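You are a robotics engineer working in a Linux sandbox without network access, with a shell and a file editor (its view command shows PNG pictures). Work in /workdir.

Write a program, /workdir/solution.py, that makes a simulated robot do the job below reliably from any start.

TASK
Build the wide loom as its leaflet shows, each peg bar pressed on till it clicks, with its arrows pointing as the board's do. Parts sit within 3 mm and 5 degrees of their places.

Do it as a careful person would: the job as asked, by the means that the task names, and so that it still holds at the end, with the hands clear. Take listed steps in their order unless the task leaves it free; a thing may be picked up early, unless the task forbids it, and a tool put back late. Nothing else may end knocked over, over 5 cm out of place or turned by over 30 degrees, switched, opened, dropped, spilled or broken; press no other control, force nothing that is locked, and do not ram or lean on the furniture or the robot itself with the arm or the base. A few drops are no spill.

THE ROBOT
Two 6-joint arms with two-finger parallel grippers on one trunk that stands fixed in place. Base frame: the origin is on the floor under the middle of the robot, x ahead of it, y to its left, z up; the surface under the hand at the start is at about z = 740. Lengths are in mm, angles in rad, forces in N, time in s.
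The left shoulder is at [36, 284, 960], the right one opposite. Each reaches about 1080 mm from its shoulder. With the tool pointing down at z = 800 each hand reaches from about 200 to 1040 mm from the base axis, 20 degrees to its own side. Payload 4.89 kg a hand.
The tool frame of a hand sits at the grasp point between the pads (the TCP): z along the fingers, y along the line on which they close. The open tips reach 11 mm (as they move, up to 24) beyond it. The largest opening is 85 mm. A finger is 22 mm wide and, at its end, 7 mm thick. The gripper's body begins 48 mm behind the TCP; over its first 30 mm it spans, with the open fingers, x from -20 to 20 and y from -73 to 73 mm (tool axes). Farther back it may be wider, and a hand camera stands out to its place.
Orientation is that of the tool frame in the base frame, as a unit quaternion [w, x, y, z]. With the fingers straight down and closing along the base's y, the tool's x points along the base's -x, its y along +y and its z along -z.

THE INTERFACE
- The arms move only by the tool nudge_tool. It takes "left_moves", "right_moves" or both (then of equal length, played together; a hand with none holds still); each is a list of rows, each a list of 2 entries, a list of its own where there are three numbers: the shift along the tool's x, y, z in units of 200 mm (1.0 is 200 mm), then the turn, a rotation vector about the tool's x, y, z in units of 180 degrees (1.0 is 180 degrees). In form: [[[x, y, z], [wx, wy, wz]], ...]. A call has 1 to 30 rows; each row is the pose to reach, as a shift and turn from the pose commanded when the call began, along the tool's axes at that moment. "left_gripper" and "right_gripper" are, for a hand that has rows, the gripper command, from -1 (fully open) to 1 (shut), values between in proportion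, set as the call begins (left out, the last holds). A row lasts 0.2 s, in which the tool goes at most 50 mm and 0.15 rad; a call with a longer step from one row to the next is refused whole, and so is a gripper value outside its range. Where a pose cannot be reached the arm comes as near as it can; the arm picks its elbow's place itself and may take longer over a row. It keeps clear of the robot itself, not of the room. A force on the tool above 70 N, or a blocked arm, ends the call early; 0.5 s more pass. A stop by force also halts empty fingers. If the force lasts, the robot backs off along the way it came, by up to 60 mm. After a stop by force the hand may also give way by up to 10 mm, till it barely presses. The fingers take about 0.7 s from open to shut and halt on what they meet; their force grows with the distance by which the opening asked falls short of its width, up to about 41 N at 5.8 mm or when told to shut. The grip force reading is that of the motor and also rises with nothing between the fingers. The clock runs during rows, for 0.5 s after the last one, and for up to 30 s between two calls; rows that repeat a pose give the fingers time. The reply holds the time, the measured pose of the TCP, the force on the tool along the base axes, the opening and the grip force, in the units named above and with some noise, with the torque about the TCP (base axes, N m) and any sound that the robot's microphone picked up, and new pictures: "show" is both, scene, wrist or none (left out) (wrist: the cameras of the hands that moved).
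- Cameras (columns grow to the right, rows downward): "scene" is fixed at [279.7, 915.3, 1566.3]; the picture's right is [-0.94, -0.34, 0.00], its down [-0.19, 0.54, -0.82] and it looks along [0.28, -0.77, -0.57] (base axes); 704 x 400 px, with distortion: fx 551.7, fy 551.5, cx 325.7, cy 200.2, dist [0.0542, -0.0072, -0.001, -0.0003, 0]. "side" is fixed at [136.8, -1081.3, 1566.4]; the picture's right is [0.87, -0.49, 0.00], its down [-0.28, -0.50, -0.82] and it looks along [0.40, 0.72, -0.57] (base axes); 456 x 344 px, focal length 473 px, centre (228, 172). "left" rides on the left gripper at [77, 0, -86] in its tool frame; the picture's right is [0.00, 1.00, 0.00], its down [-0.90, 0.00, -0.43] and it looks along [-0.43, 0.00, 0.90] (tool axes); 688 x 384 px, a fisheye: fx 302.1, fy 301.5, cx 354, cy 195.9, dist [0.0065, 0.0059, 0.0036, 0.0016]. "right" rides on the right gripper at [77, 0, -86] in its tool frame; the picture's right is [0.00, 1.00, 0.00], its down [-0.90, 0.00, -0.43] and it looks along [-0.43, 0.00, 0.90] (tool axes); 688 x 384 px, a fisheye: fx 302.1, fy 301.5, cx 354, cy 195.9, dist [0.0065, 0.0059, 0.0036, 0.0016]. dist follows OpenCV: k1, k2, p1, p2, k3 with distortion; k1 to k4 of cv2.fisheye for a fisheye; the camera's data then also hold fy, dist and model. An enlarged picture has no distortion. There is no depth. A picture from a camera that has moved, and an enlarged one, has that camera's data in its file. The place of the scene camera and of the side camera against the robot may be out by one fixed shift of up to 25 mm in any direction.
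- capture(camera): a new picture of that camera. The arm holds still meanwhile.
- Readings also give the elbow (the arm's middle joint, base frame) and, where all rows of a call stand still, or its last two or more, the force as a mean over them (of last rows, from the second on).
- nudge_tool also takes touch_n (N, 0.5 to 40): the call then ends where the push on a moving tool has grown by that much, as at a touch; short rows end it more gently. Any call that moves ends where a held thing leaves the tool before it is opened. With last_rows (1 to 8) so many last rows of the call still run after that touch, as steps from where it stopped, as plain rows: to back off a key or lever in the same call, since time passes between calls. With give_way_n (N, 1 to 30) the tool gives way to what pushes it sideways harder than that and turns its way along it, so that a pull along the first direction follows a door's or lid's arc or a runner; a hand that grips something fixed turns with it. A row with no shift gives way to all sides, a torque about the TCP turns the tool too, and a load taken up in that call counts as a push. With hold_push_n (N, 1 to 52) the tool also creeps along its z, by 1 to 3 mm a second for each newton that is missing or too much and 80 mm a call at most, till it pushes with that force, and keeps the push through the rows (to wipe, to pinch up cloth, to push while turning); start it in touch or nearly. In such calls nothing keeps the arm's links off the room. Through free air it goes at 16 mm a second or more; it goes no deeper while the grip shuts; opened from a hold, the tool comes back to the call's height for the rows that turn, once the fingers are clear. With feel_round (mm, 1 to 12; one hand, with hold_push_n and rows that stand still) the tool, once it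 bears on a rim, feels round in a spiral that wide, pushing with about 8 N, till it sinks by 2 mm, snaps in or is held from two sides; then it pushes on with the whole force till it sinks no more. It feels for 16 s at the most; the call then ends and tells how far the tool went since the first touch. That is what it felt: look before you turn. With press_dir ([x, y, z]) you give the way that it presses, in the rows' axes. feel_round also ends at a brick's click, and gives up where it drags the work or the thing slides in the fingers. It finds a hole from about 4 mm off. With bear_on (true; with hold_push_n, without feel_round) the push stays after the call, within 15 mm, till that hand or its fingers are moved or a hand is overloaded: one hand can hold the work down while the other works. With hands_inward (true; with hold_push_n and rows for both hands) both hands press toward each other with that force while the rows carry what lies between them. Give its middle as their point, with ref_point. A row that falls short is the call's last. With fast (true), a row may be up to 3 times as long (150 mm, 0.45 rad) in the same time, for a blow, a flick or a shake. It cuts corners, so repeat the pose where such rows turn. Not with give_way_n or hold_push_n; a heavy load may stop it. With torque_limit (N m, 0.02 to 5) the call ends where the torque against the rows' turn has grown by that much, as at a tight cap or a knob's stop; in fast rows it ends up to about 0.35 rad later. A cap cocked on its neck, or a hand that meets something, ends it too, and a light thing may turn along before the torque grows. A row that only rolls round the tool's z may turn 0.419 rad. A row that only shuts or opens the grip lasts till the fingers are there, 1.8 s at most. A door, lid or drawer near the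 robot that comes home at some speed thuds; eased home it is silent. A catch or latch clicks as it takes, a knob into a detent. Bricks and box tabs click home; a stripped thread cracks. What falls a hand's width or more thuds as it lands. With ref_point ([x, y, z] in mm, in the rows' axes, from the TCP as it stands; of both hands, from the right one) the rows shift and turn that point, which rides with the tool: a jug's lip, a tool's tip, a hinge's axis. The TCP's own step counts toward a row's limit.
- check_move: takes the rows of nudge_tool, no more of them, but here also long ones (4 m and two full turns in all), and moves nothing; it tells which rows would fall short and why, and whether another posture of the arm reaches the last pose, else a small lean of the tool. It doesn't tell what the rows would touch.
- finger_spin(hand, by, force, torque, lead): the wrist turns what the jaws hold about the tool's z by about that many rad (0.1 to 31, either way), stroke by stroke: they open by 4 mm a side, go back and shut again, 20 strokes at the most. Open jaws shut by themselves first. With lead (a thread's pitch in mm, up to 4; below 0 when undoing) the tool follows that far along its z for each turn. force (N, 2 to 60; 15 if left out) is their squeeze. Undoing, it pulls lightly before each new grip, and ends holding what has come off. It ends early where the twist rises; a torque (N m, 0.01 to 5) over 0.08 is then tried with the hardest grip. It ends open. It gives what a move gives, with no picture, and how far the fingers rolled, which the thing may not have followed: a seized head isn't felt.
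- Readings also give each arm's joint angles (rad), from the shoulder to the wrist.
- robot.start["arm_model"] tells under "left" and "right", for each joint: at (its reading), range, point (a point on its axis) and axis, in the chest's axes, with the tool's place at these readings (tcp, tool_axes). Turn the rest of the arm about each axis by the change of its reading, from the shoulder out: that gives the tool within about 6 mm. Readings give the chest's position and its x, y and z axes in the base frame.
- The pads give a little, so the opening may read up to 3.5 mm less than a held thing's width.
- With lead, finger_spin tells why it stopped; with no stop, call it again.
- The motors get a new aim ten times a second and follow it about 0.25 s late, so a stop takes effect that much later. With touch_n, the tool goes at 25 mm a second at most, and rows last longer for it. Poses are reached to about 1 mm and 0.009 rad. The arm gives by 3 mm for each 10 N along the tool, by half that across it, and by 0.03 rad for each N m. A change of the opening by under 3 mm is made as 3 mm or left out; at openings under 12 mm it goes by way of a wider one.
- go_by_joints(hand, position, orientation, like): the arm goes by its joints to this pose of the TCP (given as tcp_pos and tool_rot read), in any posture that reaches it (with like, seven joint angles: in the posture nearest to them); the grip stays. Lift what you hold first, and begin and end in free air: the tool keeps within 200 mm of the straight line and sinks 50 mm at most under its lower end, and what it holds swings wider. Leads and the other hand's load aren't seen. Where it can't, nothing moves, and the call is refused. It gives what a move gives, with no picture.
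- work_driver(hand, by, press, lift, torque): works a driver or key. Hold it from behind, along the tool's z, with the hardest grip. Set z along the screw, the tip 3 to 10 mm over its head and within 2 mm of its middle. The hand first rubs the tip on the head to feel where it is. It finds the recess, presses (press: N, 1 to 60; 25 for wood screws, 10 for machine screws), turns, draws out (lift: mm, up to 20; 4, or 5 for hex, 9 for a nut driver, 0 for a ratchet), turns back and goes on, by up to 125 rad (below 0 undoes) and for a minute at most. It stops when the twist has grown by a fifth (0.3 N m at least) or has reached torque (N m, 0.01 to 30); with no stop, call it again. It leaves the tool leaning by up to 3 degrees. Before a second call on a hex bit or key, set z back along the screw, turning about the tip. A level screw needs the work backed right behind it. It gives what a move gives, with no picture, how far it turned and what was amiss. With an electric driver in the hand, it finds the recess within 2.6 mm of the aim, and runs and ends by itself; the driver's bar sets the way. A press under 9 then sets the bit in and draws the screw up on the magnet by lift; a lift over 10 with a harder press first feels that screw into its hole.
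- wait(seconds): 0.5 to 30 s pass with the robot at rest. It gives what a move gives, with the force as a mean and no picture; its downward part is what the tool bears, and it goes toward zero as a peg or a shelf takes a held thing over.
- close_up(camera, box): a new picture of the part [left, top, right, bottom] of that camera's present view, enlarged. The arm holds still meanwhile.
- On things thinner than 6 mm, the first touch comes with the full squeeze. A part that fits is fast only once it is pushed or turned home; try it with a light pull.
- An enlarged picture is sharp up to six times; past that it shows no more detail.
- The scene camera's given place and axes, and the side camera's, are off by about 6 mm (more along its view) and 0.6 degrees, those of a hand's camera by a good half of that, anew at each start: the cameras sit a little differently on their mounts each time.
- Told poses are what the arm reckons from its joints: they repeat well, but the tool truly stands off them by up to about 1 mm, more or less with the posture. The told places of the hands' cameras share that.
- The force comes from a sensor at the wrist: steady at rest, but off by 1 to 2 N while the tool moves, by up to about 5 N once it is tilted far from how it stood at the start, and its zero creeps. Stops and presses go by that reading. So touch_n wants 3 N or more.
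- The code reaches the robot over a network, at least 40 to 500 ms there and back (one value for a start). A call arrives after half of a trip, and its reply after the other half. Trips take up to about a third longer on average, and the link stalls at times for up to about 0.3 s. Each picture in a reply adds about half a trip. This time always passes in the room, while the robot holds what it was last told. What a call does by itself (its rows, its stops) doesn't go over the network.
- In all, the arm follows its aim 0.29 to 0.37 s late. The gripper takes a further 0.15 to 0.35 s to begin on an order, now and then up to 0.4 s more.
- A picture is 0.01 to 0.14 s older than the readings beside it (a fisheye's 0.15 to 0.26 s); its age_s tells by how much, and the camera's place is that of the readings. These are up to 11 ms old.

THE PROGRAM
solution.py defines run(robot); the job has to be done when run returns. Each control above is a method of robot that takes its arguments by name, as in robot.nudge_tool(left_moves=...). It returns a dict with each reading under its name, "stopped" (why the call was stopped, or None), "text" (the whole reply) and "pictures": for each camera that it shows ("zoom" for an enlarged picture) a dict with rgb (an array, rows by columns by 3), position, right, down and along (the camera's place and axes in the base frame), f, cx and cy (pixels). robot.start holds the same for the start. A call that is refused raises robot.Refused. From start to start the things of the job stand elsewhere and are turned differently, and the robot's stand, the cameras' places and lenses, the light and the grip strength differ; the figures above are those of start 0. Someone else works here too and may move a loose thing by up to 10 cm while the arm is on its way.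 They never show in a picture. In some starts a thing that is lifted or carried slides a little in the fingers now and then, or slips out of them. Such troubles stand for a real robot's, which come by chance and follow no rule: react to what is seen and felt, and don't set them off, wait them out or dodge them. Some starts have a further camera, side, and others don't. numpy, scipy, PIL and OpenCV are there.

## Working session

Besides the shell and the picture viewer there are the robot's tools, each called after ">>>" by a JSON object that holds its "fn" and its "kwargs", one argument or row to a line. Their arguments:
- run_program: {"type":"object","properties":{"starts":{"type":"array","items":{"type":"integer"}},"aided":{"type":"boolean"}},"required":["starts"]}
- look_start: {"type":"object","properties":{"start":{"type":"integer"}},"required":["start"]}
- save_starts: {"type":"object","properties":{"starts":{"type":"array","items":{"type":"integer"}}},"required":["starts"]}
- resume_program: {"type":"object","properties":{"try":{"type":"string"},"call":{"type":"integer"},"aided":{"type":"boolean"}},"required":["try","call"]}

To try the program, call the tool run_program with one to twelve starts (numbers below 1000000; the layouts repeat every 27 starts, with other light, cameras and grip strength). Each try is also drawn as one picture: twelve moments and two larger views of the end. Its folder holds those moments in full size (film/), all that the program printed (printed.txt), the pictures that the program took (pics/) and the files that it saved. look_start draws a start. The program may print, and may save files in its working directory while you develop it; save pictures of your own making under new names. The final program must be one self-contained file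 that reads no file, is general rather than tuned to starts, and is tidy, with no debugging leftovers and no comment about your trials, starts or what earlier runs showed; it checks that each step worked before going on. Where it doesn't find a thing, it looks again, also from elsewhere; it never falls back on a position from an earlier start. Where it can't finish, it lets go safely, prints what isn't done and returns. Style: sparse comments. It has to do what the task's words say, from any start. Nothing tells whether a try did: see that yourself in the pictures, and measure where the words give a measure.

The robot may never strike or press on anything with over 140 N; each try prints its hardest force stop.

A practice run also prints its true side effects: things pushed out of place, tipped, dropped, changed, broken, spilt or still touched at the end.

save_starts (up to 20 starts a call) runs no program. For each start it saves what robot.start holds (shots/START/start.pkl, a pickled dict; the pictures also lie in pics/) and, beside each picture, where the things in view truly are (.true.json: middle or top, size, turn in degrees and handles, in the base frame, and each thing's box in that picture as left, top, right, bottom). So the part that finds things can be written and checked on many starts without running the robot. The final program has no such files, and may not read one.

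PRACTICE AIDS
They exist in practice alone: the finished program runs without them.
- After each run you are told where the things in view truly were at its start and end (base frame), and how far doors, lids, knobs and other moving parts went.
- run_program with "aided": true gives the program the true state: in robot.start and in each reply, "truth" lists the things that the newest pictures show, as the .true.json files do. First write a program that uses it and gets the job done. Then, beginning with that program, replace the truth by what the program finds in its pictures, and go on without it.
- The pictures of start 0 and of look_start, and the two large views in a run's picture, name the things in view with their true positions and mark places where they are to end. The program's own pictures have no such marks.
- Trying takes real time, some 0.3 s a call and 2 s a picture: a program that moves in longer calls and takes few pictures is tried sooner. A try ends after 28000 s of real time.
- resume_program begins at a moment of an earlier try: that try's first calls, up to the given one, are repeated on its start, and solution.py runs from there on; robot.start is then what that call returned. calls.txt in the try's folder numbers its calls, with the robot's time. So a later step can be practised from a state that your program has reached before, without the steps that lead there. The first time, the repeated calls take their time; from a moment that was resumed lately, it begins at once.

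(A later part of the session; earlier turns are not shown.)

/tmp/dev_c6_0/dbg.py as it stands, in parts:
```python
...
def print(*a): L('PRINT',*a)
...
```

>>> {"fn": "run_program", "kwargs": {
  "starts": [120,121,122,123,124,125,126,127,128,129,130,131]
}}

```text
start 120: the program ran to its end; ended at 1741 s after 818 calls; force stops 0; side effects: none; picture: runs/035_start120/film.png
truly, at the start (base frame, mm): loom board middle [678.0, -50.0, 755.0], turned -90.0 degrees; stud rail middle [709.0, -319.0, 748.0], turned 154.0 degrees; stud rail middle [846.0, 43.0, 748.0], turned 4.0 degrees; stud rail middle [860.0, -118.0, 748.0], turned -3.0 degrees; stud rail middle [720.0, 226.0, 748.0], turned -33.0 degrees; pink peg bar middle [604.0, -278.0, 748.0], turned -150.0 degrees; pink peg bar middle [805.0, -140.0, 748.0], turned -106.0 degrees; teal peg bar middle [395.0, -193.0, 748.0], turned 55.0 degrees; teal peg bar middle [595.0, 225.0, 748.0], turned 180.0 degrees; yellow peg bar middle [518.0, -130.0, 748.0], turned -92.0 degrees; yellow peg bar middle [607.0, 290.0, 748.0], turned 176.0 degrees; teal peg bar middle [713.0, -206.0, 748.0], turned -174.0 degrees; teal peg bar middle [935.0, 183.0, 748.0], turned -57.0 degrees; pink peg bar middle [553.0, 130.0, 748.0], turned -107.0 degrees; pink peg bar middle [476.0, -26.0, 748.0], turned -3.0 degrees; small gear middle [716.0, -455.0, 768.0], turned -90.0 degrees
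truly, at the end (base frame, mm): loom board middle [678.0, -50.0, 755.0], turned -90.0 degrees; stud rail middle [681.0, -125.0, 768.0], turned 90.0 degrees; stud rail middle [681.0, -25.0, 768.0], turned 90.0 degrees; stud rail middle [681.0, -75.0, 768.0], turned -90.0 degrees; stud rail middle [681.0, 25.0, 768.0], turned 90.0 degrees; pink peg bar middle [729.0, -95.0, 785.0], turned -90.0 degrees; pink peg bar middle [729.0, 5.0, 785.0], turned -89.0 degrees; teal peg bar middle [705.0, -105.0, 785.0], turned -90.0 degrees; teal peg bar middle [705.0, -5.0, 785.0], turned -90.0 degrees; yellow peg bar middle [681.0, -95.0, 785.0], turned -90.0 degrees; yellow peg bar middle [681.0, 5.0, 785.0], turned -90.0 degrees; teal peg bar middle [657.0, -105.0, 785.0], turned -91.0 degrees; teal peg bar middle [657.0, -5.0, 785.0], turned -90.0 degrees; pink peg bar middle [633.0, 5.0, 785.0], turned -90.0 degrees; pink peg bar middle [633.0, -95.0, 785.0], turned -89.0 degrees; large gear middle [616.0, -505.0, 767.0], turned -90.0 degrees
Fitted part 1 of 14 (rail)
Fitted part 2 of 14 (rail)
Fitted part 3 of 14 (rail)
Fitted part 4 of 14 (rail)
Fitted part 5 of 14 (yellow)
Trying again: the part left the fingers
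Trying again: the fingers did not get hold of a part
Trying again: the fingers did not get hold of a part
Trying again: the part left the fingers
Trying again: the fingers did not get hold of a part
Fitted part 6 of 14 (yellow)
Trying again: a part has slid in the fingers
Fitted part 7 of 14 (teal)
Trying again: a part does not lie as it was seen
Fitted part 8 of 14 (teal)
Fitted part 9 of 14 (teal)
Trying again: the fingers did not get hold of a part
Trying again: a part has slid in the fingers
Trying again: a part has slid in the fingers
Fitted part 10 of 14 (teal)
Trying again: the part left the fingers
Fitted part 11 of 14 (pink)
Fitted part 12 of 14 (pink)
Fitted part 13 of 14 (pink)
Trying again: the part left the fingers
Fitted part 14 of 14 (pink)
Not done: a rail part is not seen to be in its place

start 121: the program ran to its end; ended at 1516 s after 615 calls; force stops 0; side effects: none; picture: runs/035_start121/film.png
truly, at the start (base frame, mm): loom board middle [686.0, 48.0, 755.0], turned -89.0 degrees; stud rail middle [810.0, -42.0, 748.0], turned -3.0 degrees; stud rail middle [801.0, 286.0, 748.0], turned -169.0 degrees; stud rail middle [852.0, -49.0, 748.0], turned 3.0 degrees; stud rail middle [825.0, 124.0, 748.0], turned 16.0 degrees; pink peg bar middle [519.0, -132.0, 748.0], turned 159.0 degrees; pink peg bar middle [633.0, 277.0, 753.0], turned -87.0 degrees; teal peg bar middle [776.0, -297.0, 748.0], turned -9.0 degrees; teal peg bar middle [550.0, 372.0, 748.0], turned -113.0 degrees; yellow peg bar middle [718.0, -182.0, 748.0], turned 81.0 degrees; yellow peg bar middle [402.0, 124.0, 748.0], turned -131.0 degrees; teal peg bar middle [826.0, -192.0, 748.0], turned -131.0 degrees; teal peg bar middle [505.0, 126.0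, 748.0], turned -88.0 degrees; pink peg bar middle [646.0, 389.0, 748.0], turned 3.0 degrees; pink peg bar middle [566.0, -308.0, 748.0], turned -42.0 degrees; small gear middle [716.0, -355.0, 768.0], turned -90.0 degrees
truly, at the end (base frame, mm): loom board middle [686.0, 48.0, 755.0], turned -89.0 degrees; stud rail middle [689.0, -27.0, 768.0], turned -89.0 degrees; stud rail middle [687.0, 122.0, 768.0], turned -89.0 degrees; stud rail middle [689.0, 23.0, 768.0], turned -89.0 degrees; stud rail middle [688.0, 72.0, 768.0], turned -89.0 degrees; pink peg bar middle [736.0, 103.0, 785.0], turned -89.0 degrees; pink peg bar middle [640.0, 102.0, 785.0], turned -89.0 degrees; teal peg bar middle [665.0, -8.0, 785.0], turned -90.0 degrees; teal peg bar middle [664.0, 92.0, 785.0], turned -89.0 degrees; yellow peg bar middle [689.0, 3.0, 785.0], turned -89.0 degrees; yellow peg bar middle [688.0, 103.0, 785.0], turned -89.0 degrees; teal peg bar middle [713.0, -7.0, 785.0], turned -89.0 degrees; teal peg bar middle [712.0, 93.0, 785.0], turned -88.0 degrees; pink peg bar middle [641.0, 2.0, 785.0], turned -89.0 degrees; pink peg bar middle [737.0, 3.0, 785.0], turned -90.0 degrees; large gear middle [616.0, -405.0, 767.0], turned -90.0 degrees
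Fitted part 1 of 14 (rail)
Fitted part 2 of 14 (rail)
Fitted part 3 of 14 (rail)
Fitted part 4 of 14 (rail)
Fitted part 5 of 14 (yellow)
Fitted part 6 of 14 (yellow)
Fitted part 7 of 14 (teal)
Trying again: a part has slid in the fingers
Fitted part 8 of 14 (teal)
Trying again: a part does not lie as it was seen
Trying again: the part left the fingers
Trying again: the part left the fingers
Fitted part 9 of 14 (teal)
Fitted part 10 of 14 (teal)
Fitted part 11 of 14 (pink)
Fitted part 12 of 14 (pink)
Fitted part 13 of 14 (pink)
Fitted part 14 of 14 (pink)
The loom is built.

start 122: the program ran to its end; ended at 1341 s after 608 calls; force stops 0; side effects: none; picture: runs/035_start122/film.png
truly, at the start (base frame, mm): loom board middle [569.0, -21.0, 755.0], turned -89.0 degrees; stud rail middle [694.0, -132.0, 748.0], turned -2.0 degrees; stud rail middle [709.0, 64.0, 748.0], turned -4.0 degrees; stud rail middle [750.0, -111.0, 748.0], turned -8.0 degrees; stud rail middle [748.0, 84.0, 748.0], turned 0.0 degrees; pink peg bar middle [521.0, -316.0, 748.0], turned 63.0 degrees; pink peg bar middle [789.0, 281.0, 748.0], turned -119.0 degrees; teal peg bar middle [383.0, -166.0, 748.0], turned -162.0 degrees; teal peg bar middle [599.0, 238.0, 748.0], turned 48.0 degrees; yellow peg bar middle [752.0, -249.0, 748.0], turned 84.0 degrees; yellow peg bar middle [514.0, 337.0, 748.0], turned 85.0 degrees; teal peg bar middle [533.0, -194.0, 748.0], turned -19.0 degrees; teal peg bar middle [696.0, 216.0, 753.0], turned -115.0 degrees; pink peg bar middle [375.0, 93.0, 748.0], turned 59.0 degrees; pink peg bar middle [379.0, -46.0, 748.0], turned -62.0 degrees; small gear middle [616.0, -405.0, 768.0], turned -90.0 degrees
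truly, at the end (base frame, mm): loom board middle [569.0, -21.0, 755.0], turned -89.0 degrees; stud rail middle [573.0, -95.0, 768.0], turned -89.0 degrees; stud rail middle [571.0, 54.0, 768.0], turned 91.0 degrees; stud rail middle [572.0, -45.0, 768.0], turned -89.0 degrees; stud rail middle [572.0, 4.0, 768.0], turned -89.0 degrees; pink peg bar middle [620.0, -65.0, 785.0], turned -90.0 degrees; pink peg bar middle [619.0, 35.0, 785.0], turned -89.0 degrees; teal peg bar middle [596.0, -75.0, 785.0], turned -90.0 degrees; teal peg bar middle [547.0, 24.0, 785.0], turned -89.0 degrees; yellow peg bar middle [572.0, -66.0, 785.0], turned -89.0 degrees; yellow peg bar middle [571.0, 34.0, 785.0], turned -89.0 degrees; teal peg bar middle [548.0, -76.0, 785.0], turned -89.0 degrees; teal peg bar middle [595.0, 25.0, 785.0], turned -89.0 degrees; pink peg bar middle [524.0, -66.0, 785.0], turned -90.0 degrees; pink peg bar middle [523.0, 34.0, 785.0], turned -89.0 degrees; large gear middle [516.0, -455.0, 767.0], turned -90.0 degrees
Fitted part 1 of 14 (rail)
Fitted part 2 of 14 (rail)
Fitted part 3 of 14 (rail)
Trying again: the part left the fingers
Fitted part 4 of 14 (rail)
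Fitted part 5 of 14 (yellow)
Fitted part 6 of 14 (yellow)
Trying again: a part has slid in the fingers
Fitted part 7 of 14 (teal)
Fitted part 8 of 14 (teal)
Fitted part 9 of 14 (teal)
Trying again: a part has slid in the fingers
Fitted part 10 of 14 (teal)
Fitted part 11 of 14 (pink)
Fitted part 12 of 14 (pink)
Fitted part 13 of 14 (pink)
Fitted part 14 of 14 (pink)
The loom is built.

start 123: the program ran to its end; ended at 1233 s after 576 calls; force stops 0; side effects: none; picture: runs/035_start123/film.png
truly, at the start (base frame, mm): loom board middle [795.0, -1.0, 755.0], turned -90.0 degrees; stud rail middle [910.0, -95.0, 748.0], turned 3.0 degrees; stud rail middle [951.0, 78.0, 748.0], turned -11.0 degrees; stud rail middle [961.0, -95.0, 748.0], turned 0.0 degrees; stud rail middle [933.0, 247.0, 748.0], turned -174.0 degrees; pink peg bar middle [637.0, -158.0, 748.0], turned 93.0 degrees; pink peg bar middle [661.0, 331.0, 748.0], turned 110.0 degrees; teal peg bar middle [528.0, -218.0, 748.0], turned -23.0 degrees; teal peg bar middle [583.0, 195.0, 748.0], turned 29.0 degrees; yellow peg bar middle [881.0, -223.0, 748.0], turned 176.0 degrees; yellow peg bar middle [800.0, 210.0, 748.0], turned -90.0 degrees; teal peg bar middle [715.0, -271.0, 748.0], turned 97.0 degrees; teal peg bar middle [857.0, 318.0, 748.0], turned -103.0 degrees; pink peg bar middle [616.0, 25.0, 748.0], turned -69.0 degrees; pink peg bar middle [611.0, -60.0, 748.0], turned -179.0 degrees; large gear middle [716.0, -455.0, 767.0], turned -90.0 degrees
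truly, at the end (base frame, mm): loom board middle [796.0, -1.0, 755.0], turned -90.0 degrees; stud rail middle [798.0, -76.0, 768.0], turned -90.0 degrees; stud rail middle [798.0, 24.0, 768.0], turned 90.0 degrees; stud rail middle [798.0, -26.0, 768.0], turned -90.0 degrees; stud rail middle [798.0, 74.0, 768.0], turned -90.0 degrees; pink peg bar middle [846.0, -46.0, 785.0], turned -90.0 degrees; pink peg bar middle [750.0, -46.0, 785.0], turned -90.0 degrees; teal peg bar middle [774.0, -56.0, 785.0], turned -90.0 degrees; teal peg bar middle [822.0, -56.0, 785.0], turned -90.0 degrees; yellow peg bar middle [798.0, -46.0, 785.0], turned -90.0 degrees; yellow peg bar middle [798.0, 54.0, 785.0], turned -90.0 degrees; teal peg bar middle [822.0, 44.0, 785.0], turned -90.0 degrees; teal peg bar middle [774.0, 44.0, 785.0], turned -90.0 degrees; pink peg bar middle [750.0, 54.0, 785.0], turned -90.0 degrees; pink peg bar middle [846.0, 54.0, 785.0], turned -90.0 degrees; large gear middle [716.0, -455.0, 767.0], turned -90.0 degrees
Fitted part 1 of 14 (rail)
Fitted part 2 of 14 (rail)
Fitted part 3 of 14 (rail)
Fitted part 4 of 14 (rail)
Fitted part 5 of 14 (yellow)
Fitted part 6 of 14 (yellow)
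Fitted part 7 of 14 (teal)
Fitted part 8 of 14 (teal)
Fitted part 9 of 14 (teal)
Fitted part 10 of 14 (teal)
Fitted part 11 of 14 (pink)
Fitted part 12 of 14 (pink)
Fitted part 13 of 14 (pink)
Fitted part 14 of 14 (pink)
The loom is built.

start 124: the program ran to its end; ended at 1699 s after 709 calls; force stops 0; side effects: none; picture: runs/035_start124/film.png
truly, at the start (base frame, mm): loom board middle [760.0, -75.0, 755.0], turned -90.0 degrees; stud rail middle [898.0, -64.0, 748.0], turned -14.0 degrees; stud rail middle [885.0, 138.0, 748.0], turned 89.0 degrees; stud rail middle [956.0, -138.0, 748.0], turned -4.0 degrees; stud rail middle [960.0, 24.0, 748.0], turned 8.0 degrees; pink peg bar middle [711.0, -353.0, 748.0], turned 73.0 degrees; pink peg bar middle [931.0, 227.0, 748.0], turned 74.0 degrees; teal peg bar middle [528.0, -174.0, 748.0], turned -50.0 degrees; teal peg bar middle [778.0, 311.0, 748.0], turned 9.0 degrees; yellow peg bar middle [829.0, -308.0, 748.0], turned 131.0 degrees; yellow peg bar middle [820.0, 229.0, 748.0], turned 14.0 degrees; teal peg bar middle [1049.0, -284.0, 748.0], turned -170.0 degrees; teal peg bar middle [631.0, 142.0, 748.0], turned -96.0 degrees; pink peg bar middle [723.0, 191.0, 753.0], turned 91.0 degrees; pink peg bar middle [605.0, 4.0, 748.0], turned 48.0 degrees; large gear middle [716.0, -505.0, 767.0], turned -90.0 degrees
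truly, at the end (base frame, mm): loom board middle [760.0, -74.0, 755.0], turned -89.0 degrees; stud rail middle [763.0, -149.0, 768.0], turned -89.0 degrees; stud rail middle [762.0, 0.0, 768.0], turned 91.0 degrees; stud rail middle [763.0, -99.0, 768.0], turned -89.0 degrees; stud rail middle [762.0, -49.0, 768.0], turned 91.0 degrees; pink peg bar middle [810.0, -19.0, 785.0], turned -89.0 degrees; pink peg bar middle [811.0, -119.0, 785.0], turned -90.0 degrees; teal peg bar middle [739.0, -130.0, 785.0], turned -90.0 degrees; teal peg bar middle [786.0, -29.0, 785.0], turned -89.0 degrees; yellow peg bar middle [763.0, -119.0, 785.0], turned -90.0 degrees; yellow peg bar middle [762.0, -19.0, 785.0], turned -90.0 degrees; teal peg bar middle [787.0, -129.0, 785.0], turned -90.0 degrees; teal peg bar middle [738.0, -30.0, 785.0], turned -89.0 degrees; pink peg bar middle [714.0, -20.0, 785.0], turned -89.0 degrees; pink peg bar middle [715.0, -120.0, 785.0], turned -89.0 degrees; large gear middle [716.0, -505.0, 767.0], turned -90.0 degrees
Trying again: a part does not lie as it was seen
Fitted part 1 of 14 (rail)
Fitted part 2 of 14 (rail)
Fitted part 3 of 14 (rail)
Fitted part 4 of 14 (rail)
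Fitted part 5 of 14 (yellow)
Fitted part 6 of 14 (yellow)
Fitted part 7 of 14 (teal)
Trying again: the part left the fingers
Fitted part 8 of 14 (teal)
Fitted part 9 of 14 (teal)
Fitted part 10 of 14 (teal)
Trying again: the part left the fingers
Trying again: a part has slid in the fingers
Fitted part 11 of 14 (pink)
Trying again: the part left the fingers
Fitted part 12 of 14 (pink)
Fitted part 13 of 14 (pink)
Trying again: the part left the fingers
Trying again: a part has slid in the fingers
Fitted part 14 of 14 (pink)
The loom is built.

start 125: the program ran to its end; ended at 1505 s after 663 calls; force stops 0; side effects: none; picture: runs/035_start125/film.png
truly, at the start (base frame, mm): loom board middle [559.0, -71.0, 755.0], turned 167.0 degrees; stud rail middle [780.0, -125.0, 748.0], turned -7.0 degrees; stud rail middle [596.0, 87.0, 748.0], turned 72.0 degrees; stud rail middle [842.0, -187.0, 748.0], turned 4.0 degrees; stud rail middle [846.0, 89.0, 748.0], turned 179.0 degrees; pink peg bar middle [474.0, -297.0, 748.0], turned 124.0 degrees; pink peg bar middle [651.0, 170.0, 748.0], turned 150.0 degrees; teal peg bar middle [911.0, -300.0, 748.0], turned -12.0 degrees; teal peg bar middle [483.0, 179.0, 748.0], turned 12.0 degrees; yellow peg bar middle [727.0, -103.0, 748.0], turned 90.0 degrees; yellow peg bar middle [769.0, 26.0, 748.0], turned -22.0 degrees; teal peg bar middle [684.0, -318.0, 748.0], turned 7.0 degrees; teal peg bar middle [749.0, 281.0, 748.0], turned -120.0 degrees; pink peg bar middle [439.0, 246.0, 748.0], turned 15.0 degrees; pink peg bar middle [624.0, -241.0, 748.0], turned 140.0 degrees; beeswax middle [747.0, 545.0, 749.0], turned -82.0 degrees
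truly, at the end (base frame, mm): loom board middle [559.0, -71.0, 755.0], turned 167.0 degrees; stud rail middle [534.0, -68.0, 768.0], turned 167.0 degrees; stud rail middle [486.0, -57.0, 768.0], turned -13.0 degrees; stud rail middle [583.0, -78.0, 768.0], turned 167.0 degrees; stud rail middle [632.0, -89.0, 768.0], turned -13.0 degrees; pink peg bar middle [601.0, -132.0, 785.0], turned 167.0 degrees; pink peg bar middle [525.0, -16.0, 785.0], turned 167.0 degrees; teal peg bar middle [499.0, -84.0, 785.0], turned 166.0 degrees; teal peg bar middle [608.0, -59.0, 785.0], turned 167.0 degrees; yellow peg bar middle [612.0, -85.0, 785.0], turned 168.0 degrees; yellow peg bar middle [514.0, -63.0, 785.0], turned 167.0 degrees; teal peg bar middle [597.0, -106.0, 785.0], turned 167.0 degrees; teal peg bar middle [510.0, -37.0, 785.0], turned 167.0 degrees; pink peg bar middle [623.0, -38.0, 785.0], turned 167.0 degrees; pink peg bar middle [504.0, -110.0, 785.0], turned 168.0 degrees; large gear middle [616.0, -505.0, 767.0], turned -90.0 degrees
Fitted part 1 of 14 (rail)
Fitted part 2 of 14 (rail)
Fitted part 3 of 14 (rail)
Fitted part 4 of 14 (rail)
Trying again: the part left the fingers
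Fitted part 5 of 14 (yellow)
Trying again: the part left the fingers
Fitted part 6 of 14 (yellow)
Fitted part 7 of 14 (teal)
Trying again: the part left the fingers
Fitted part 8 of 14 (teal)
Fitted part 9 of 14 (teal)
Fitted part 10 of 14 (teal)
Fitted part 11 of 14 (pink)
Fitted part 12 of 14 (pink)
Fitted part 13 of 14 (pink)
Fitted part 14 of 14 (pink)
The loom is built.

start 126: the program ran to its end; ended at 1752 s after 781 calls; force stops 0; side effects: none; picture: runs/035_start126/film.png
truly, at the start (base frame, mm): loom board middle [778.0, -50.0, 755.0], turned -90.0 degrees; stud rail middle [904.0, -14.0, 748.0], turned -169.0 degrees; stud rail middle [711.0, 236.0, 748.0], turned 168.0 degrees; stud rail middle [959.0, -135.0, 748.0], turned -3.0 degrees; stud rail middle [969.0, 88.0, 748.0], turned 0.0 degrees; pink peg bar middle [765.0, -228.0, 748.0], turned -12.0 degrees; pink peg bar middle [595.0, 260.0, 748.0], turned 106.0 degrees; teal peg bar middle [475.0, -239.0, 748.0], turned -53.0 degrees; teal peg bar middle [492.0, -14.0, 748.0], turned -141.0 degrees; yellow peg bar middle [935.0, -261.0, 748.0], turned 153.0 degrees; yellow peg bar middle [807.0, 218.0, 748.0], turned -88.0 degrees; teal peg bar middle [888.0, -355.0, 748.0], turned 51.0 degrees; teal peg bar middle [924.0, 244.0, 748.0], turned -83.0 degrees; pink peg bar middle [699.0, 100.0, 748.0], turned 179.0 degrees; pink peg bar middle [606.0, -215.0, 748.0], turned -34.0 degrees; large gear middle [716.0, -505.0, 767.0], turned -90.0 degrees
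truly, at the end (base frame, mm): loom board middle [778.0, -50.0, 755.0], turned -90.0 degrees; stud rail middle [781.0, -25.0, 768.0], turned -90.0 degrees; stud rail middle [781.0, 25.0, 768.0], turned -90.0 degrees; stud rail middle [781.0, -125.0, 768.0], turned -90.0 degrees; stud rail middle [781.0, -75.0, 768.0], turned -90.0 degrees; pink peg bar middle [829.0, 5.0, 785.0], turned -90.0 degrees; pink peg bar middle [829.0, -95.0, 785.0], turned -90.0 degrees; teal peg bar middle [805.0, -105.0, 785.0], turned -90.0 degrees; teal peg bar middle [805.0, -5.0, 785.0], turned -90.0 degrees; yellow peg bar middle [781.0, -95.0, 785.0], turned -90.0 degrees; yellow peg bar middle [781.0, 5.0, 785.0], turned -90.0 degrees; teal peg bar middle [757.0, -105.0, 785.0], turned -90.0 degrees; teal peg bar middle [757.0, -5.0, 785.0], turned -90.0 degrees; pink peg bar middle [733.0, 5.0, 785.0], turned -90.0 degrees; pink peg bar middle [733.0, -95.0, 785.0], turned -90.0 degrees; large gear middle [716.0, -505.0, 767.0], turned -90.0 degrees
Fitted part 1 of 14 (rail)
Fitted part 2 of 14 (rail)
Fitted part 3 of 14 (rail)
Fitted part 4 of 14 (rail)
Trying again: a part has slid in the fingers
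Trying again: a part has slid in the fingers
Fitted part 5 of 14 (yellow)
Trying again: the part left the fingers
Trying again: the part left the fingers
Fitted part 6 of 14 (yellow)
Fitted part 7 of 14 (teal)
Fitted part 8 of 14 (teal)
Fitted part 9 of 14 (teal)
Fitted part 10 of 14 (teal)
Trying again: the part left the fingers
Trying again: a part has slid in the fingers
Trying again: the part left the fingers
Fitted part 11 of 14 (pink)
Trying again: the part left the fingers
Fitted part 12 of 14 (pink)
Trying again: a part does not lie as it was seen
Fitted part 13 of 14 (pink)
Fitted part 14 of 14 (pink)
The loom is built.

start 127: the program ran to its end; ended at 1537 s after 628 calls; force stops 0; side effects: none; picture: runs/035_start127/film.png
truly, at the start (base frame, mm): loom board middle [662.0, -51.0, 755.0], turned 12.0 degrees; stud rail middle [852.0, -39.0, 748.0], turned -8.0 degrees; stud rail middle [852.0, 164.0, 748.0], turned 13.0 degrees; stud rail middle [901.0, -137.0, 748.0], turned -1.0 degrees; stud rail middle [901.0, 92.0, 748.0], turned 1.0 degrees; pink peg bar middle [873.0, -300.0, 748.0], turned -90.0 degrees; pink peg bar middle [709.0, 168.0, 748.0], turned -93.0 degrees; teal peg bar middle [623.0, -348.0, 748.0], turned -71.0 degrees; teal peg bar middle [553.0, 208.0, 748.0], turned -63.0 degrees; yellow peg bar middle [722.0, -243.0, 748.0], turned -163.0 degrees; yellow peg bar middle [821.0, 338.0, 748.0], turned 25.0 degrees; teal peg bar middle [773.0, -329.0, 748.0], turned 177.0 degrees; teal peg bar middle [768.0, 259.0, 748.0], turned 17.0 degrees; pink peg bar middle [537.0, 117.0, 748.0], turned -174.0 degrees; pink peg bar middle [542.0, -267.0, 748.0], turned 84.0 degrees; large gear middle [666.0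, -455.0, 767.0], turned -90.0 degrees
truly, at the end (base frame, mm): loom board middle [662.0, -51.0, 755.0], turned 12.0 degrees; stud rail middle [589.0, -65.0, 768.0], turned 12.0 degrees; stud rail middle [735.0, -32.0, 768.0], turned 12.0 degrees; stud rail middle [638.0, -54.0, 768.0], turned 12.0 degrees; stud rail middle [686.0, -43.0, 768.0], turned 12.0 degrees; pink peg bar middle [618.0, -107.0, 785.0], turned 13.0 degrees; pink peg bar middle [598.0, -13.0, 785.0], turned 13.0 degrees; teal peg bar middle [623.0, -82.0, 785.0], turned 12.0 degrees; teal peg bar middle [711.0, -13.0, 785.0], turned 12.0 degrees; yellow peg bar middle [608.0, -60.0, 785.0], turned 13.0 degrees; yellow peg bar middle [706.0, -39.0, 785.0], turned 13.0 degrees; teal peg bar middle [613.0, -35.0, 785.0], turned 12.0 degrees; teal peg bar middle [721.0, -60.0, 785.0], turned 12.0 degrees; pink peg bar middle [696.0, 8.0, 785.0], turned 12.0 degrees; pink peg bar middle [716.0, -86.0, 785.0], turned 13.0 degrees; large gear middle [666.0, -455.0, 767.0], turned -90.0 degrees
Fitted part 1 of 14 (rail)
Fitted part 2 of 14 (rail)
Fitted part 3 of 14 (rail)
Fitted part 4 of 14 (rail)
Fitted part 5 of 14 (yellow)
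Fitted part 6 of 14 (yellow)
Fitted part 7 of 14 (teal)
Fitted part 8 of 14 (teal)
Trying again: a part has slid in the fingers
Fitted part 9 of 14 (teal)
Fitted part 10 of 14 (teal)
Trying again: the part left the fingers
Fitted part 11 of 14 (pink)
Fitted part 12 of 14 (pink)
Fitted part 13 of 14 (pink)
Trying again: a part has slid in the fingers
Trying again: a part has slid in the fingers
Trying again: the part left the fingers
Fitted part 14 of 14 (pink)
The loom is built.

start 128: the program ran to its end; ended at 1349 s after 632 calls; force stops 0; side effects: none; picture: runs/035_start128/film.png
truly, at the start (base frame, mm): loom board middle [612.0, -40.0, 755.0], turned 87.0 degrees; stud rail middle [988.0, -239.0, 748.0], turned 20.0 degrees; stud rail middle [960.0, -3.0, 748.0], turned 6.0 degrees; stud rail middle [856.0, -193.0, 748.0], turned -89.0 degrees; stud rail middle [1007.0, 80.0, 748.0], turned 3.0 degrees; pink peg bar middle [890.0, 2.0, 748.0], turned 126.0 degrees; pink peg bar middle [882.0, 139.0, 748.0], turned -108.0 degrees; teal peg bar middle [607.0, -276.0, 748.0], turned -13.0 degrees; teal peg bar middle [605.0, 190.0, 748.0], turned 95.0 degrees; yellow peg bar middle [902.0, -376.0, 748.0], turned -38.0 degrees; yellow peg bar middle [948.0, 238.0, 748.0], turned -176.0 degrees; teal peg bar middle [818.0, -117.0, 748.0], turned -154.0 degrees; teal peg bar middle [763.0, 16.0, 748.0], turned 117.0 degrees; pink peg bar middle [743.0, 214.0, 748.0], turned 92.0 degrees; pink peg bar middle [790.0, -306.0, 748.0], turned 118.0 degrees; large gear middle [766.0, -505.0, 767.0], turned -90.0 degrees
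truly, at the end (base frame, mm): loom board middle [612.0, -40.0, 755.0], turned 87.0 degrees; stud rail middle [609.0, -65.0, 768.0], turned 87.0 degrees; stud rail middle [613.0, 35.0, 768.0], turned 87.0 degrees; stud rail middle [606.0, -115.0, 768.0], turned -93.0 degrees; stud rail middle [611.0, -15.0, 768.0], turned 87.0 degrees; pink peg bar middle [559.0, -93.0, 785.0], turned 87.0 degrees; pink peg bar middle [564.0, 7.0, 785.0], turned 87.0 degrees; teal peg bar middle [584.0, -84.0, 785.0], turned 87.0 degrees; teal peg bar middle [637.0, 14.0, 785.0], turned 88.0 degrees; yellow peg bar middle [607.0, -95.0, 785.0], turned 87.0 degrees; yellow peg bar middle [612.0, 5.0, 785.0], turned 88.0 degrees; teal peg bar middle [632.0, -86.0, 785.0], turned 86.0 degrees; teal peg bar middle [589.0, 16.0, 785.0], turned 87.0 degrees; pink peg bar middle [660.0, 2.0, 785.0], turned 88.0 degrees; pink peg bar middle [655.0, -97.0, 785.0], turned 87.0 degrees; large gear middle [766.0, -505.0, 767.0], turned -90.0 degrees
Fitted part 1 of 14 (rail)
Fitted part 2 of 14 (rail)
Fitted part 3 of 14 (rail)
Fitted part 4 of 14 (rail)
Fitted part 5 of 14 (yellow)
Fitted part 6 of 14 (yellow)
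Fitted part 7 of 14 (teal)
Trying again: a part does not lie as it was seen
Fitted part 8 of 14 (teal)
Fitted part 9 of 14 (teal)
Fitted part 10 of 14 (teal)
Fitted part 11 of 14 (pink)
Fitted part 12 of 14 (pink)
Fitted part 13 of 14 (pink)
Fitted part 14 of 14 (pink)
Not done: a rail part is not seen to be in its place

start 129: the program ran to its end; ended at 1152 s after 534 calls; force stops 0; side effects: none; picture: runs/035_start129/film.png
truly, at the start (base frame, mm): loom board middle [678.0, -50.0, 755.0], turned -90.0 degrees; stud rail middle [508.0, 54.0, 748.0], turned -175.0 degrees; stud rail middle [804.0, 42.0, 748.0], turned -1.0 degrees; stud rail middle [858.0, -155.0, 748.0], turned -2.0 degrees; stud rail middle [854.0, 202.0, 748.0], turned 172.0 degrees; pink peg bar middle [697.0, -306.0, 753.0], turned -98.0 degrees; pink peg bar middle [622.0, 152.0, 748.0], turned -163.0 degrees; teal peg bar middle [433.0, -296.0, 748.0], turned 81.0 degrees; teal peg bar middle [542.0, -125.0, 748.0], turned -87.0 degrees; yellow peg bar middle [806.0, -97.0, 748.0], turned 81.0 degrees; yellow peg bar middle [731.0, 307.0, 748.0], turned 7.0 degrees; teal peg bar middle [846.0, -354.0, 748.0], turned 36.0 degrees; teal peg bar middle [744.0, 190.0, 753.0], turned -103.0 degrees; pink peg bar middle [505.0, 234.0, 748.0], turned 112.0 degrees; pink peg bar middle [577.0, -327.0, 748.0], turned 127.0 degrees; small gear middle [716.0, -455.0, 768.0], turned -90.0 degrees
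truly, at the end (base frame, mm): loom board middle [679.0, -50.0, 755.0], turned -90.0 degrees; stud rail middle [681.0, 25.0, 768.0], turned -90.0 degrees; stud rail middle [681.0, -75.0, 768.0], turned -90.0 degrees; stud rail middle [681.0, -125.0, 768.0], turned 90.0 degrees; stud rail middle [681.0, -25.0, 768.0], turned -90.0 degrees; pink peg bar middle [633.0, -95.0, 785.0], turned -90.0 degrees; pink peg bar middle [633.0, 5.0, 785.0], turned -90.0 degrees; teal peg bar middle [705.0, -5.0, 785.0], turned -90.0 degrees; teal peg bar middle [705.0, -105.0, 785.0], turned -90.0 degrees; yellow peg bar middle [681.0, -95.0, 785.0], turned -90.0 degrees; yellow peg bar middle [681.0, 5.0, 785.0], turned -90.0 degrees; teal peg bar middle [657.0, -105.0, 785.0], turned -90.0 degrees; teal peg bar middle [657.0, -5.0, 785.0], turned -89.0 degrees; pink peg bar middle [729.0, 5.0, 785.0], turned -90.0 degrees; pink peg bar middle [729.0, -95.0, 785.0], turned -90.0 degrees; large gear middle [616.0, -505.0, 767.0], turned -90.0 degrees
Fitted part 1 of 14 (rail)
Fitted part 2 of 14 (rail)
Fitted part 3 of 14 (rail)
Fitted part 4 of 14 (rail)
Fitted part 5 of 14 (yellow)
Fitted part 6 of 14 (yellow)
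Fitted part 7 of 14 (teal)
Fitted part 8 of 14 (teal)
Fitted part 9 of 14 (teal)
Fitted part 10 of 14 (teal)
Fitted part 11 of 14 (pink)
Fitted part 12 of 14 (pink)
Fitted part 13 of 14 (pink)
Fitted part 14 of 14 (pink)
The loom is built.

start 130: the program ran to its end; ended at 1287 s after 595 calls; force stops 0; side effects: none; picture: runs/035_start130/film.png
truly, at the start (base frame, mm): loom board middle [733.0, -97.0, 755.0], turned -89.0 degrees; stud rail middle [555.0, -192.0, 748.0], turned 73.0 degrees; stud rail middle [853.0, -20.0, 748.0], turned 3.0 degrees; stud rail middle [886.0, -193.0, 748.0], turned 5.0 degrees; stud rail middle [909.0, -16.0, 748.0], turned 11.0 degrees; pink peg bar middle [874.0, -319.0, 748.0], turned 159.0 degrees; pink peg bar middle [759.0, 134.0, 748.0], turned 130.0 degrees; teal peg bar middle [578.0, -287.0, 748.0], turned -177.0 degrees; teal peg bar middle [515.0, -94.0, 748.0], turned -165.0 degrees; yellow peg bar middle [785.0, -295.0, 753.0], turned 90.0 degrees; yellow peg bar middle [566.0, 179.0, 748.0], turned -144.0 degrees; teal peg bar middle [895.0, -384.0, 748.0], turned 10.0 degrees; teal peg bar middle [867.0, 187.0, 748.0], turned -177.0 degrees; pink peg bar middle [544.0, -3.0, 748.0], turned -45.0 degrees; pink peg bar middle [738.0, -414.0, 748.0], turned 159.0 degrees; small gear middle [766.0, -505.0, 768.0], turned -90.0 degrees
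truly, at the end (base frame, mm): loom board middle [733.0, -97.0, 755.0], turned -89.0 degrees; stud rail middle [737.0, -172.0, 768.0], turned 92.0 degrees; stud rail middle [735.0, -72.0, 768.0], turned -89.0 degrees; stud rail middle [736.0, -122.0, 768.0], turned -88.0 degrees; stud rail middle [733.0, -22.0, 768.0], turned 91.0 degrees; pink peg bar middle [686.0, -43.0, 785.0], turned -89.0 degrees; pink peg bar middle [782.0, -41.0, 785.0], turned -88.0 degrees; teal peg bar middle [713.0, -153.0, 785.0], turned -89.0 degrees; teal peg bar middle [758.0, -51.0, 785.0], turned -88.0 degrees; yellow peg bar middle [736.0, -142.0, 785.0], turned -89.0 degrees; yellow peg bar middle [734.0, -42.0, 785.0], turned -88.0 degrees; teal peg bar middle [761.0, -151.0, 785.0], turned -89.0 degrees; teal peg bar middle [710.0, -53.0, 785.0], turned -88.0 degrees; pink peg bar middle [688.0, -143.0, 785.0], turned -89.0 degrees; pink peg bar middle [784.0, -141.0, 785.0], turned -89.0 degrees; large gear middle [666.0, -555.0, 767.0], turned -90.0 degrees
Fitted part 1 of 14 (rail)
Fitted part 2 of 14 (rail)
Fitted part 3 of 14 (rail)
Fitted part 4 of 14 (rail)
Trying again: a part has slid in the fingers
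Fitted part 5 of 14 (yellow)
Fitted part 6 of 14 (yellow)
Fitted part 7 of 14 (teal)
Fitted part 8 of 14 (teal)
Fitted part 9 of 14 (teal)
Fitted part 10 of 14 (teal)
Trying again: the part left the fingers
Fitted part 11 of 14 (pink)
Fitted part 12 of 14 (pink)
Fitted part 13 of 14 (pink)
Trying again: a part has slid in the fingers
Fitted part 14 of 14 (pink)
The loom is built.

start 131: the program ran to its end; ended at 1532 s after 685 calls; force stops 0; side effects: none; picture: runs/035_start131/film.png
truly, at the start (base frame, mm): loom board middle [518.0, -97.0, 755.0], turned -20.0 degrees; stud rail middle [765.0, -169.0, 748.0], turned -97.0 degrees; stud rail middle [863.0, 43.0, 748.0], turned -3.0 degrees; stud rail middle [891.0, -146.0, 748.0], turned -6.0 degrees; stud rail middle [901.0, 42.0, 748.0], turned 1.0 degrees; pink peg bar middle [571.0, -359.0, 748.0], turned 90.0 degrees; pink peg bar middle [758.0, 146.0, 748.0], turned 69.0 degrees; teal peg bar middle [716.0, -379.0, 748.0], turned 25.0 degrees; teal peg bar middle [916.0, 255.0, 748.0], turned 138.0 degrees; yellow peg bar middle [770.0, 36.0, 748.0], turned 154.0 degrees; yellow peg bar middle [751.0, -92.0, 748.0], turned -48.0 degrees; teal peg bar middle [847.0, -343.0, 748.0], turned 67.0 degrees; teal peg bar middle [789.0, 275.0, 748.0], turned -137.0 degrees; pink peg bar middle [587.0, 98.0, 748.0], turned -169.0 degrees; pink peg bar middle [774.0, -233.0, 748.0], turned -168.0 degrees; large gear middle [666.0, -505.0, 767.0], turned -90.0 degrees
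truly, at the end (base frame, mm): loom board middle [518.0, -97.0, 755.0], turned -20.0 degrees; stud rail middle [542.0, -103.0, 768.0], turned -20.0 degrees; stud rail middle [449.0, -69.0, 768.0], turned -20.0 degrees; stud rail middle [590.0, -120.0, 768.0], turned 160.0 degrees; stud rail middle [495.0, -86.0, 768.0], turned -20.0 degrees; pink peg bar middle [578.0, -65.0, 785.0], turned -19.0 degrees; pink peg bar middle [451.0, -121.0, 785.0], turned -20.0 degrees; teal peg bar middle [579.0, -91.0, 785.0], turned -20.0 degrees; teal peg bar middle [468.0, -102.0, 785.0], turned -20.0 degrees; yellow peg bar middle [467.0, -76.0, 785.0], turned -20.0 degrees; yellow peg bar middle [561.0, -110.0, 785.0], turned -20.0 degrees; teal peg bar middle [562.0, -136.0, 785.0], turned -20.0 degrees; teal peg bar middle [485.0, -57.0, 785.0], turned -21.0 degrees; pink peg bar middle [483.0, -31.0, 785.0], turned -20.0 degrees; pink peg bar middle [545.0, -155.0, 785.0], turned -20.0 degrees; large gear middle [666.0, -505.0, 767.0], turned -90.0 degrees
Fitted part 1 of 14 (rail)
Fitted part 2 of 14 (rail)
Fitted part 3 of 14 (rail)
Fitted part 4 of 14 (rail)
Trying again: a part has slid in the fingers
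Fitted part 5 of 14 (yellow)
Trying again: the part left the fingers
Fitted part 6 of 14 (yellow)
Fitted part 7 of 14 (teal)
Fitted part 8 of 14 (teal)
Fitted part 9 of 14 (teal)
Fitted part 10 of 14 (teal)
Fitted part 11 of 14 (pink)
Fitted part 12 of 14 (pink)
Fitted part 13 of 14 (pink)
Fitted part 14 of 14 (pink)
The loom is built.
```

```bash
cd /workdir && python3 - <<'EOF'
import glob,cv2,numpy as np
ims=[]
for s in (120,128):
    f=sorted(glob.glob('runs/035_start%d/pics/*_zoom.png'%s),key=lambda f:int(f.split('/')[-1].split('_')[0]))[-1]; print(f, open(f[:-3]+'json').read())
    ims.append(cv2.resize(cv2.imread(f),(700,690)))
cv2.imwrite('pics/a.png',np.hstack(ims))
EOF
grep -h -B15 "MISPLACED" runs/034_start111/log.txt runs/032_start56/log.txt | tail -34 | cut -c1-100
```

```text
runs/035_start120/pics/880_zoom.png {"position": [599.2, -98.7, 995.4], "right": [-0.5146, 0.8574, 0.0007], "down": [0.7727, 0.4634, 0.4337], "along": [0.3716, 0.2238, -0.9011], "f": 383.4, "cx": 343.9, "cy": 354.5, "age_s": 0.241}
runs/035_start128/pics/690_zoom.png {"position": [533.6, -93.9, 995.5], "right": [-0.566, 0.8243, 0.0035], "down": [0.7443, 0.5092, 0.432], "along": [0.3544, 0.2471, -0.9019], "f": 383.4, "cx": 343.9, "cy": 354.5, "age_s": 0.175}
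1140.1 #529    fit pink (-0.3 0.1 -0.0 | 0.0 -0.0 0.3) 0.96 168
1140.1 #529    fit pink (0.0 -0.0 -0.0 | 0.0 -0.0 0.4) 1.00 244
1140.1 #529    fit pink (-0.1 0.0 -0.0 | -0.0 -0.0 0.2) 0.89 121
1140.1 #529 MISPLACED []
--
1305.3 #526 MEND Counter({'pop': 2})
1313.8 #529 look [678. -21.] right [665 -31 910 lean 0] loose 6 miss {}
1313.8 #529    fit board (0.3 -0.0 -0.0 | -0.0 -0.0 0.0) 0.79 1635
1313.8 #529    fit rail (0.0 0.0 -0.0 | -0.0 0.0 -0.0) 0.91 117
1313.8 #529    fit rail (0.4 -0.0 -0.0 | -0.0 0.0 0.0) 0.75 126
1313.8 #529    fit rail (-0.1 0.0 -0.0 | -0.0 0.0 -0.0) 0.84 184
1313.8 #529    fit rail (-0.2 0.1 -0.0 | 0.0 0.0 0.0) 0.98 185
1313.8 #529    fit yellow (0.2 0.3 0.0 | 0.0 -0.0 0.4) 0.99 207
1313.8 #529    fit yellow (-2.5 -5.7 0.0 | 0.0 -0.0 1.3) 0.61 88
1313.8 #529    fit teal (-0.1 0.6 -0.0 | 0.0 0.0 0.5) 0.89 182
1313.8 #529    fit teal (-0.1 -3.8 0.0 | 0.0 -0.0 11.3) 0.96 123
1313.8 #529 MISPLACED [('yellow', array([-55.,   0.])), ('teal', array([-45.,  24.]))]
--
2112.8 #864    fit board (0.1 -0.1 0.0 | 0.0 0.0 0.1) 0.92 2061
2112.8 #864    fit rail (0.1 -0.6 0.0 | 0.0 -0.0 -0.1) 0.91 46
2112.8 #864    fit rail (-0.0 0.2 -0.0 | -0.0 0.0 0.5) 0.80 50
2112.8 #864    fit rail (-0.2 0.9 -0.0 | -0.0 0.0 0.5) 0.88 51
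2112.8 #864    fit rail (0.3 -0.0 -0.0 | 0.0 -0.0 -0.2) 0.96 50
2112.8 #864    fit yellow (0.1 0.1 0.0 | -0.0 -0.0 0.6) 0.91 169
2112.8 #864    fit teal (-0.1 -0.0 -0.0 | -0.0 -0.0 0.5) 0.73 169
2112.8 #864    fit yellow (-0.2 -0.1 0.0 | 0.0 0.0 -0.0) 0.96 100
2112.8 #864    fit teal (-0.0 0.0 0.0 | -0.0 -0.0 0.4) 1.00 124
2112.8 #864    fit teal (0.1 0.1 -0.0 | 0.0 -0.0 0.1) 0.76 217
2112.8 #864    fit teal (0.1 0.1 0.0 | 0.0 0.0 -0.4) 1.00 151
2112.8 #864    fit pink (-0.1 -0.0 -0.0 | 0.0 -0.0 -0.1) 0.97 169
2112.8 #864    fit pink (-0.2 0.0 0.0 | -0.0 -0.0 0.4) 0.91 119
2112.8 #864    fit pink (0.1 0.0 -0.0 | 0.0 0.0 -0.3) 0.99 245
2112.8 #864    fit pink (0.1 0.1 0.0 | 0.0 0.0 -0.5) 0.96 140
2112.8 #864 MISPLACED []
```

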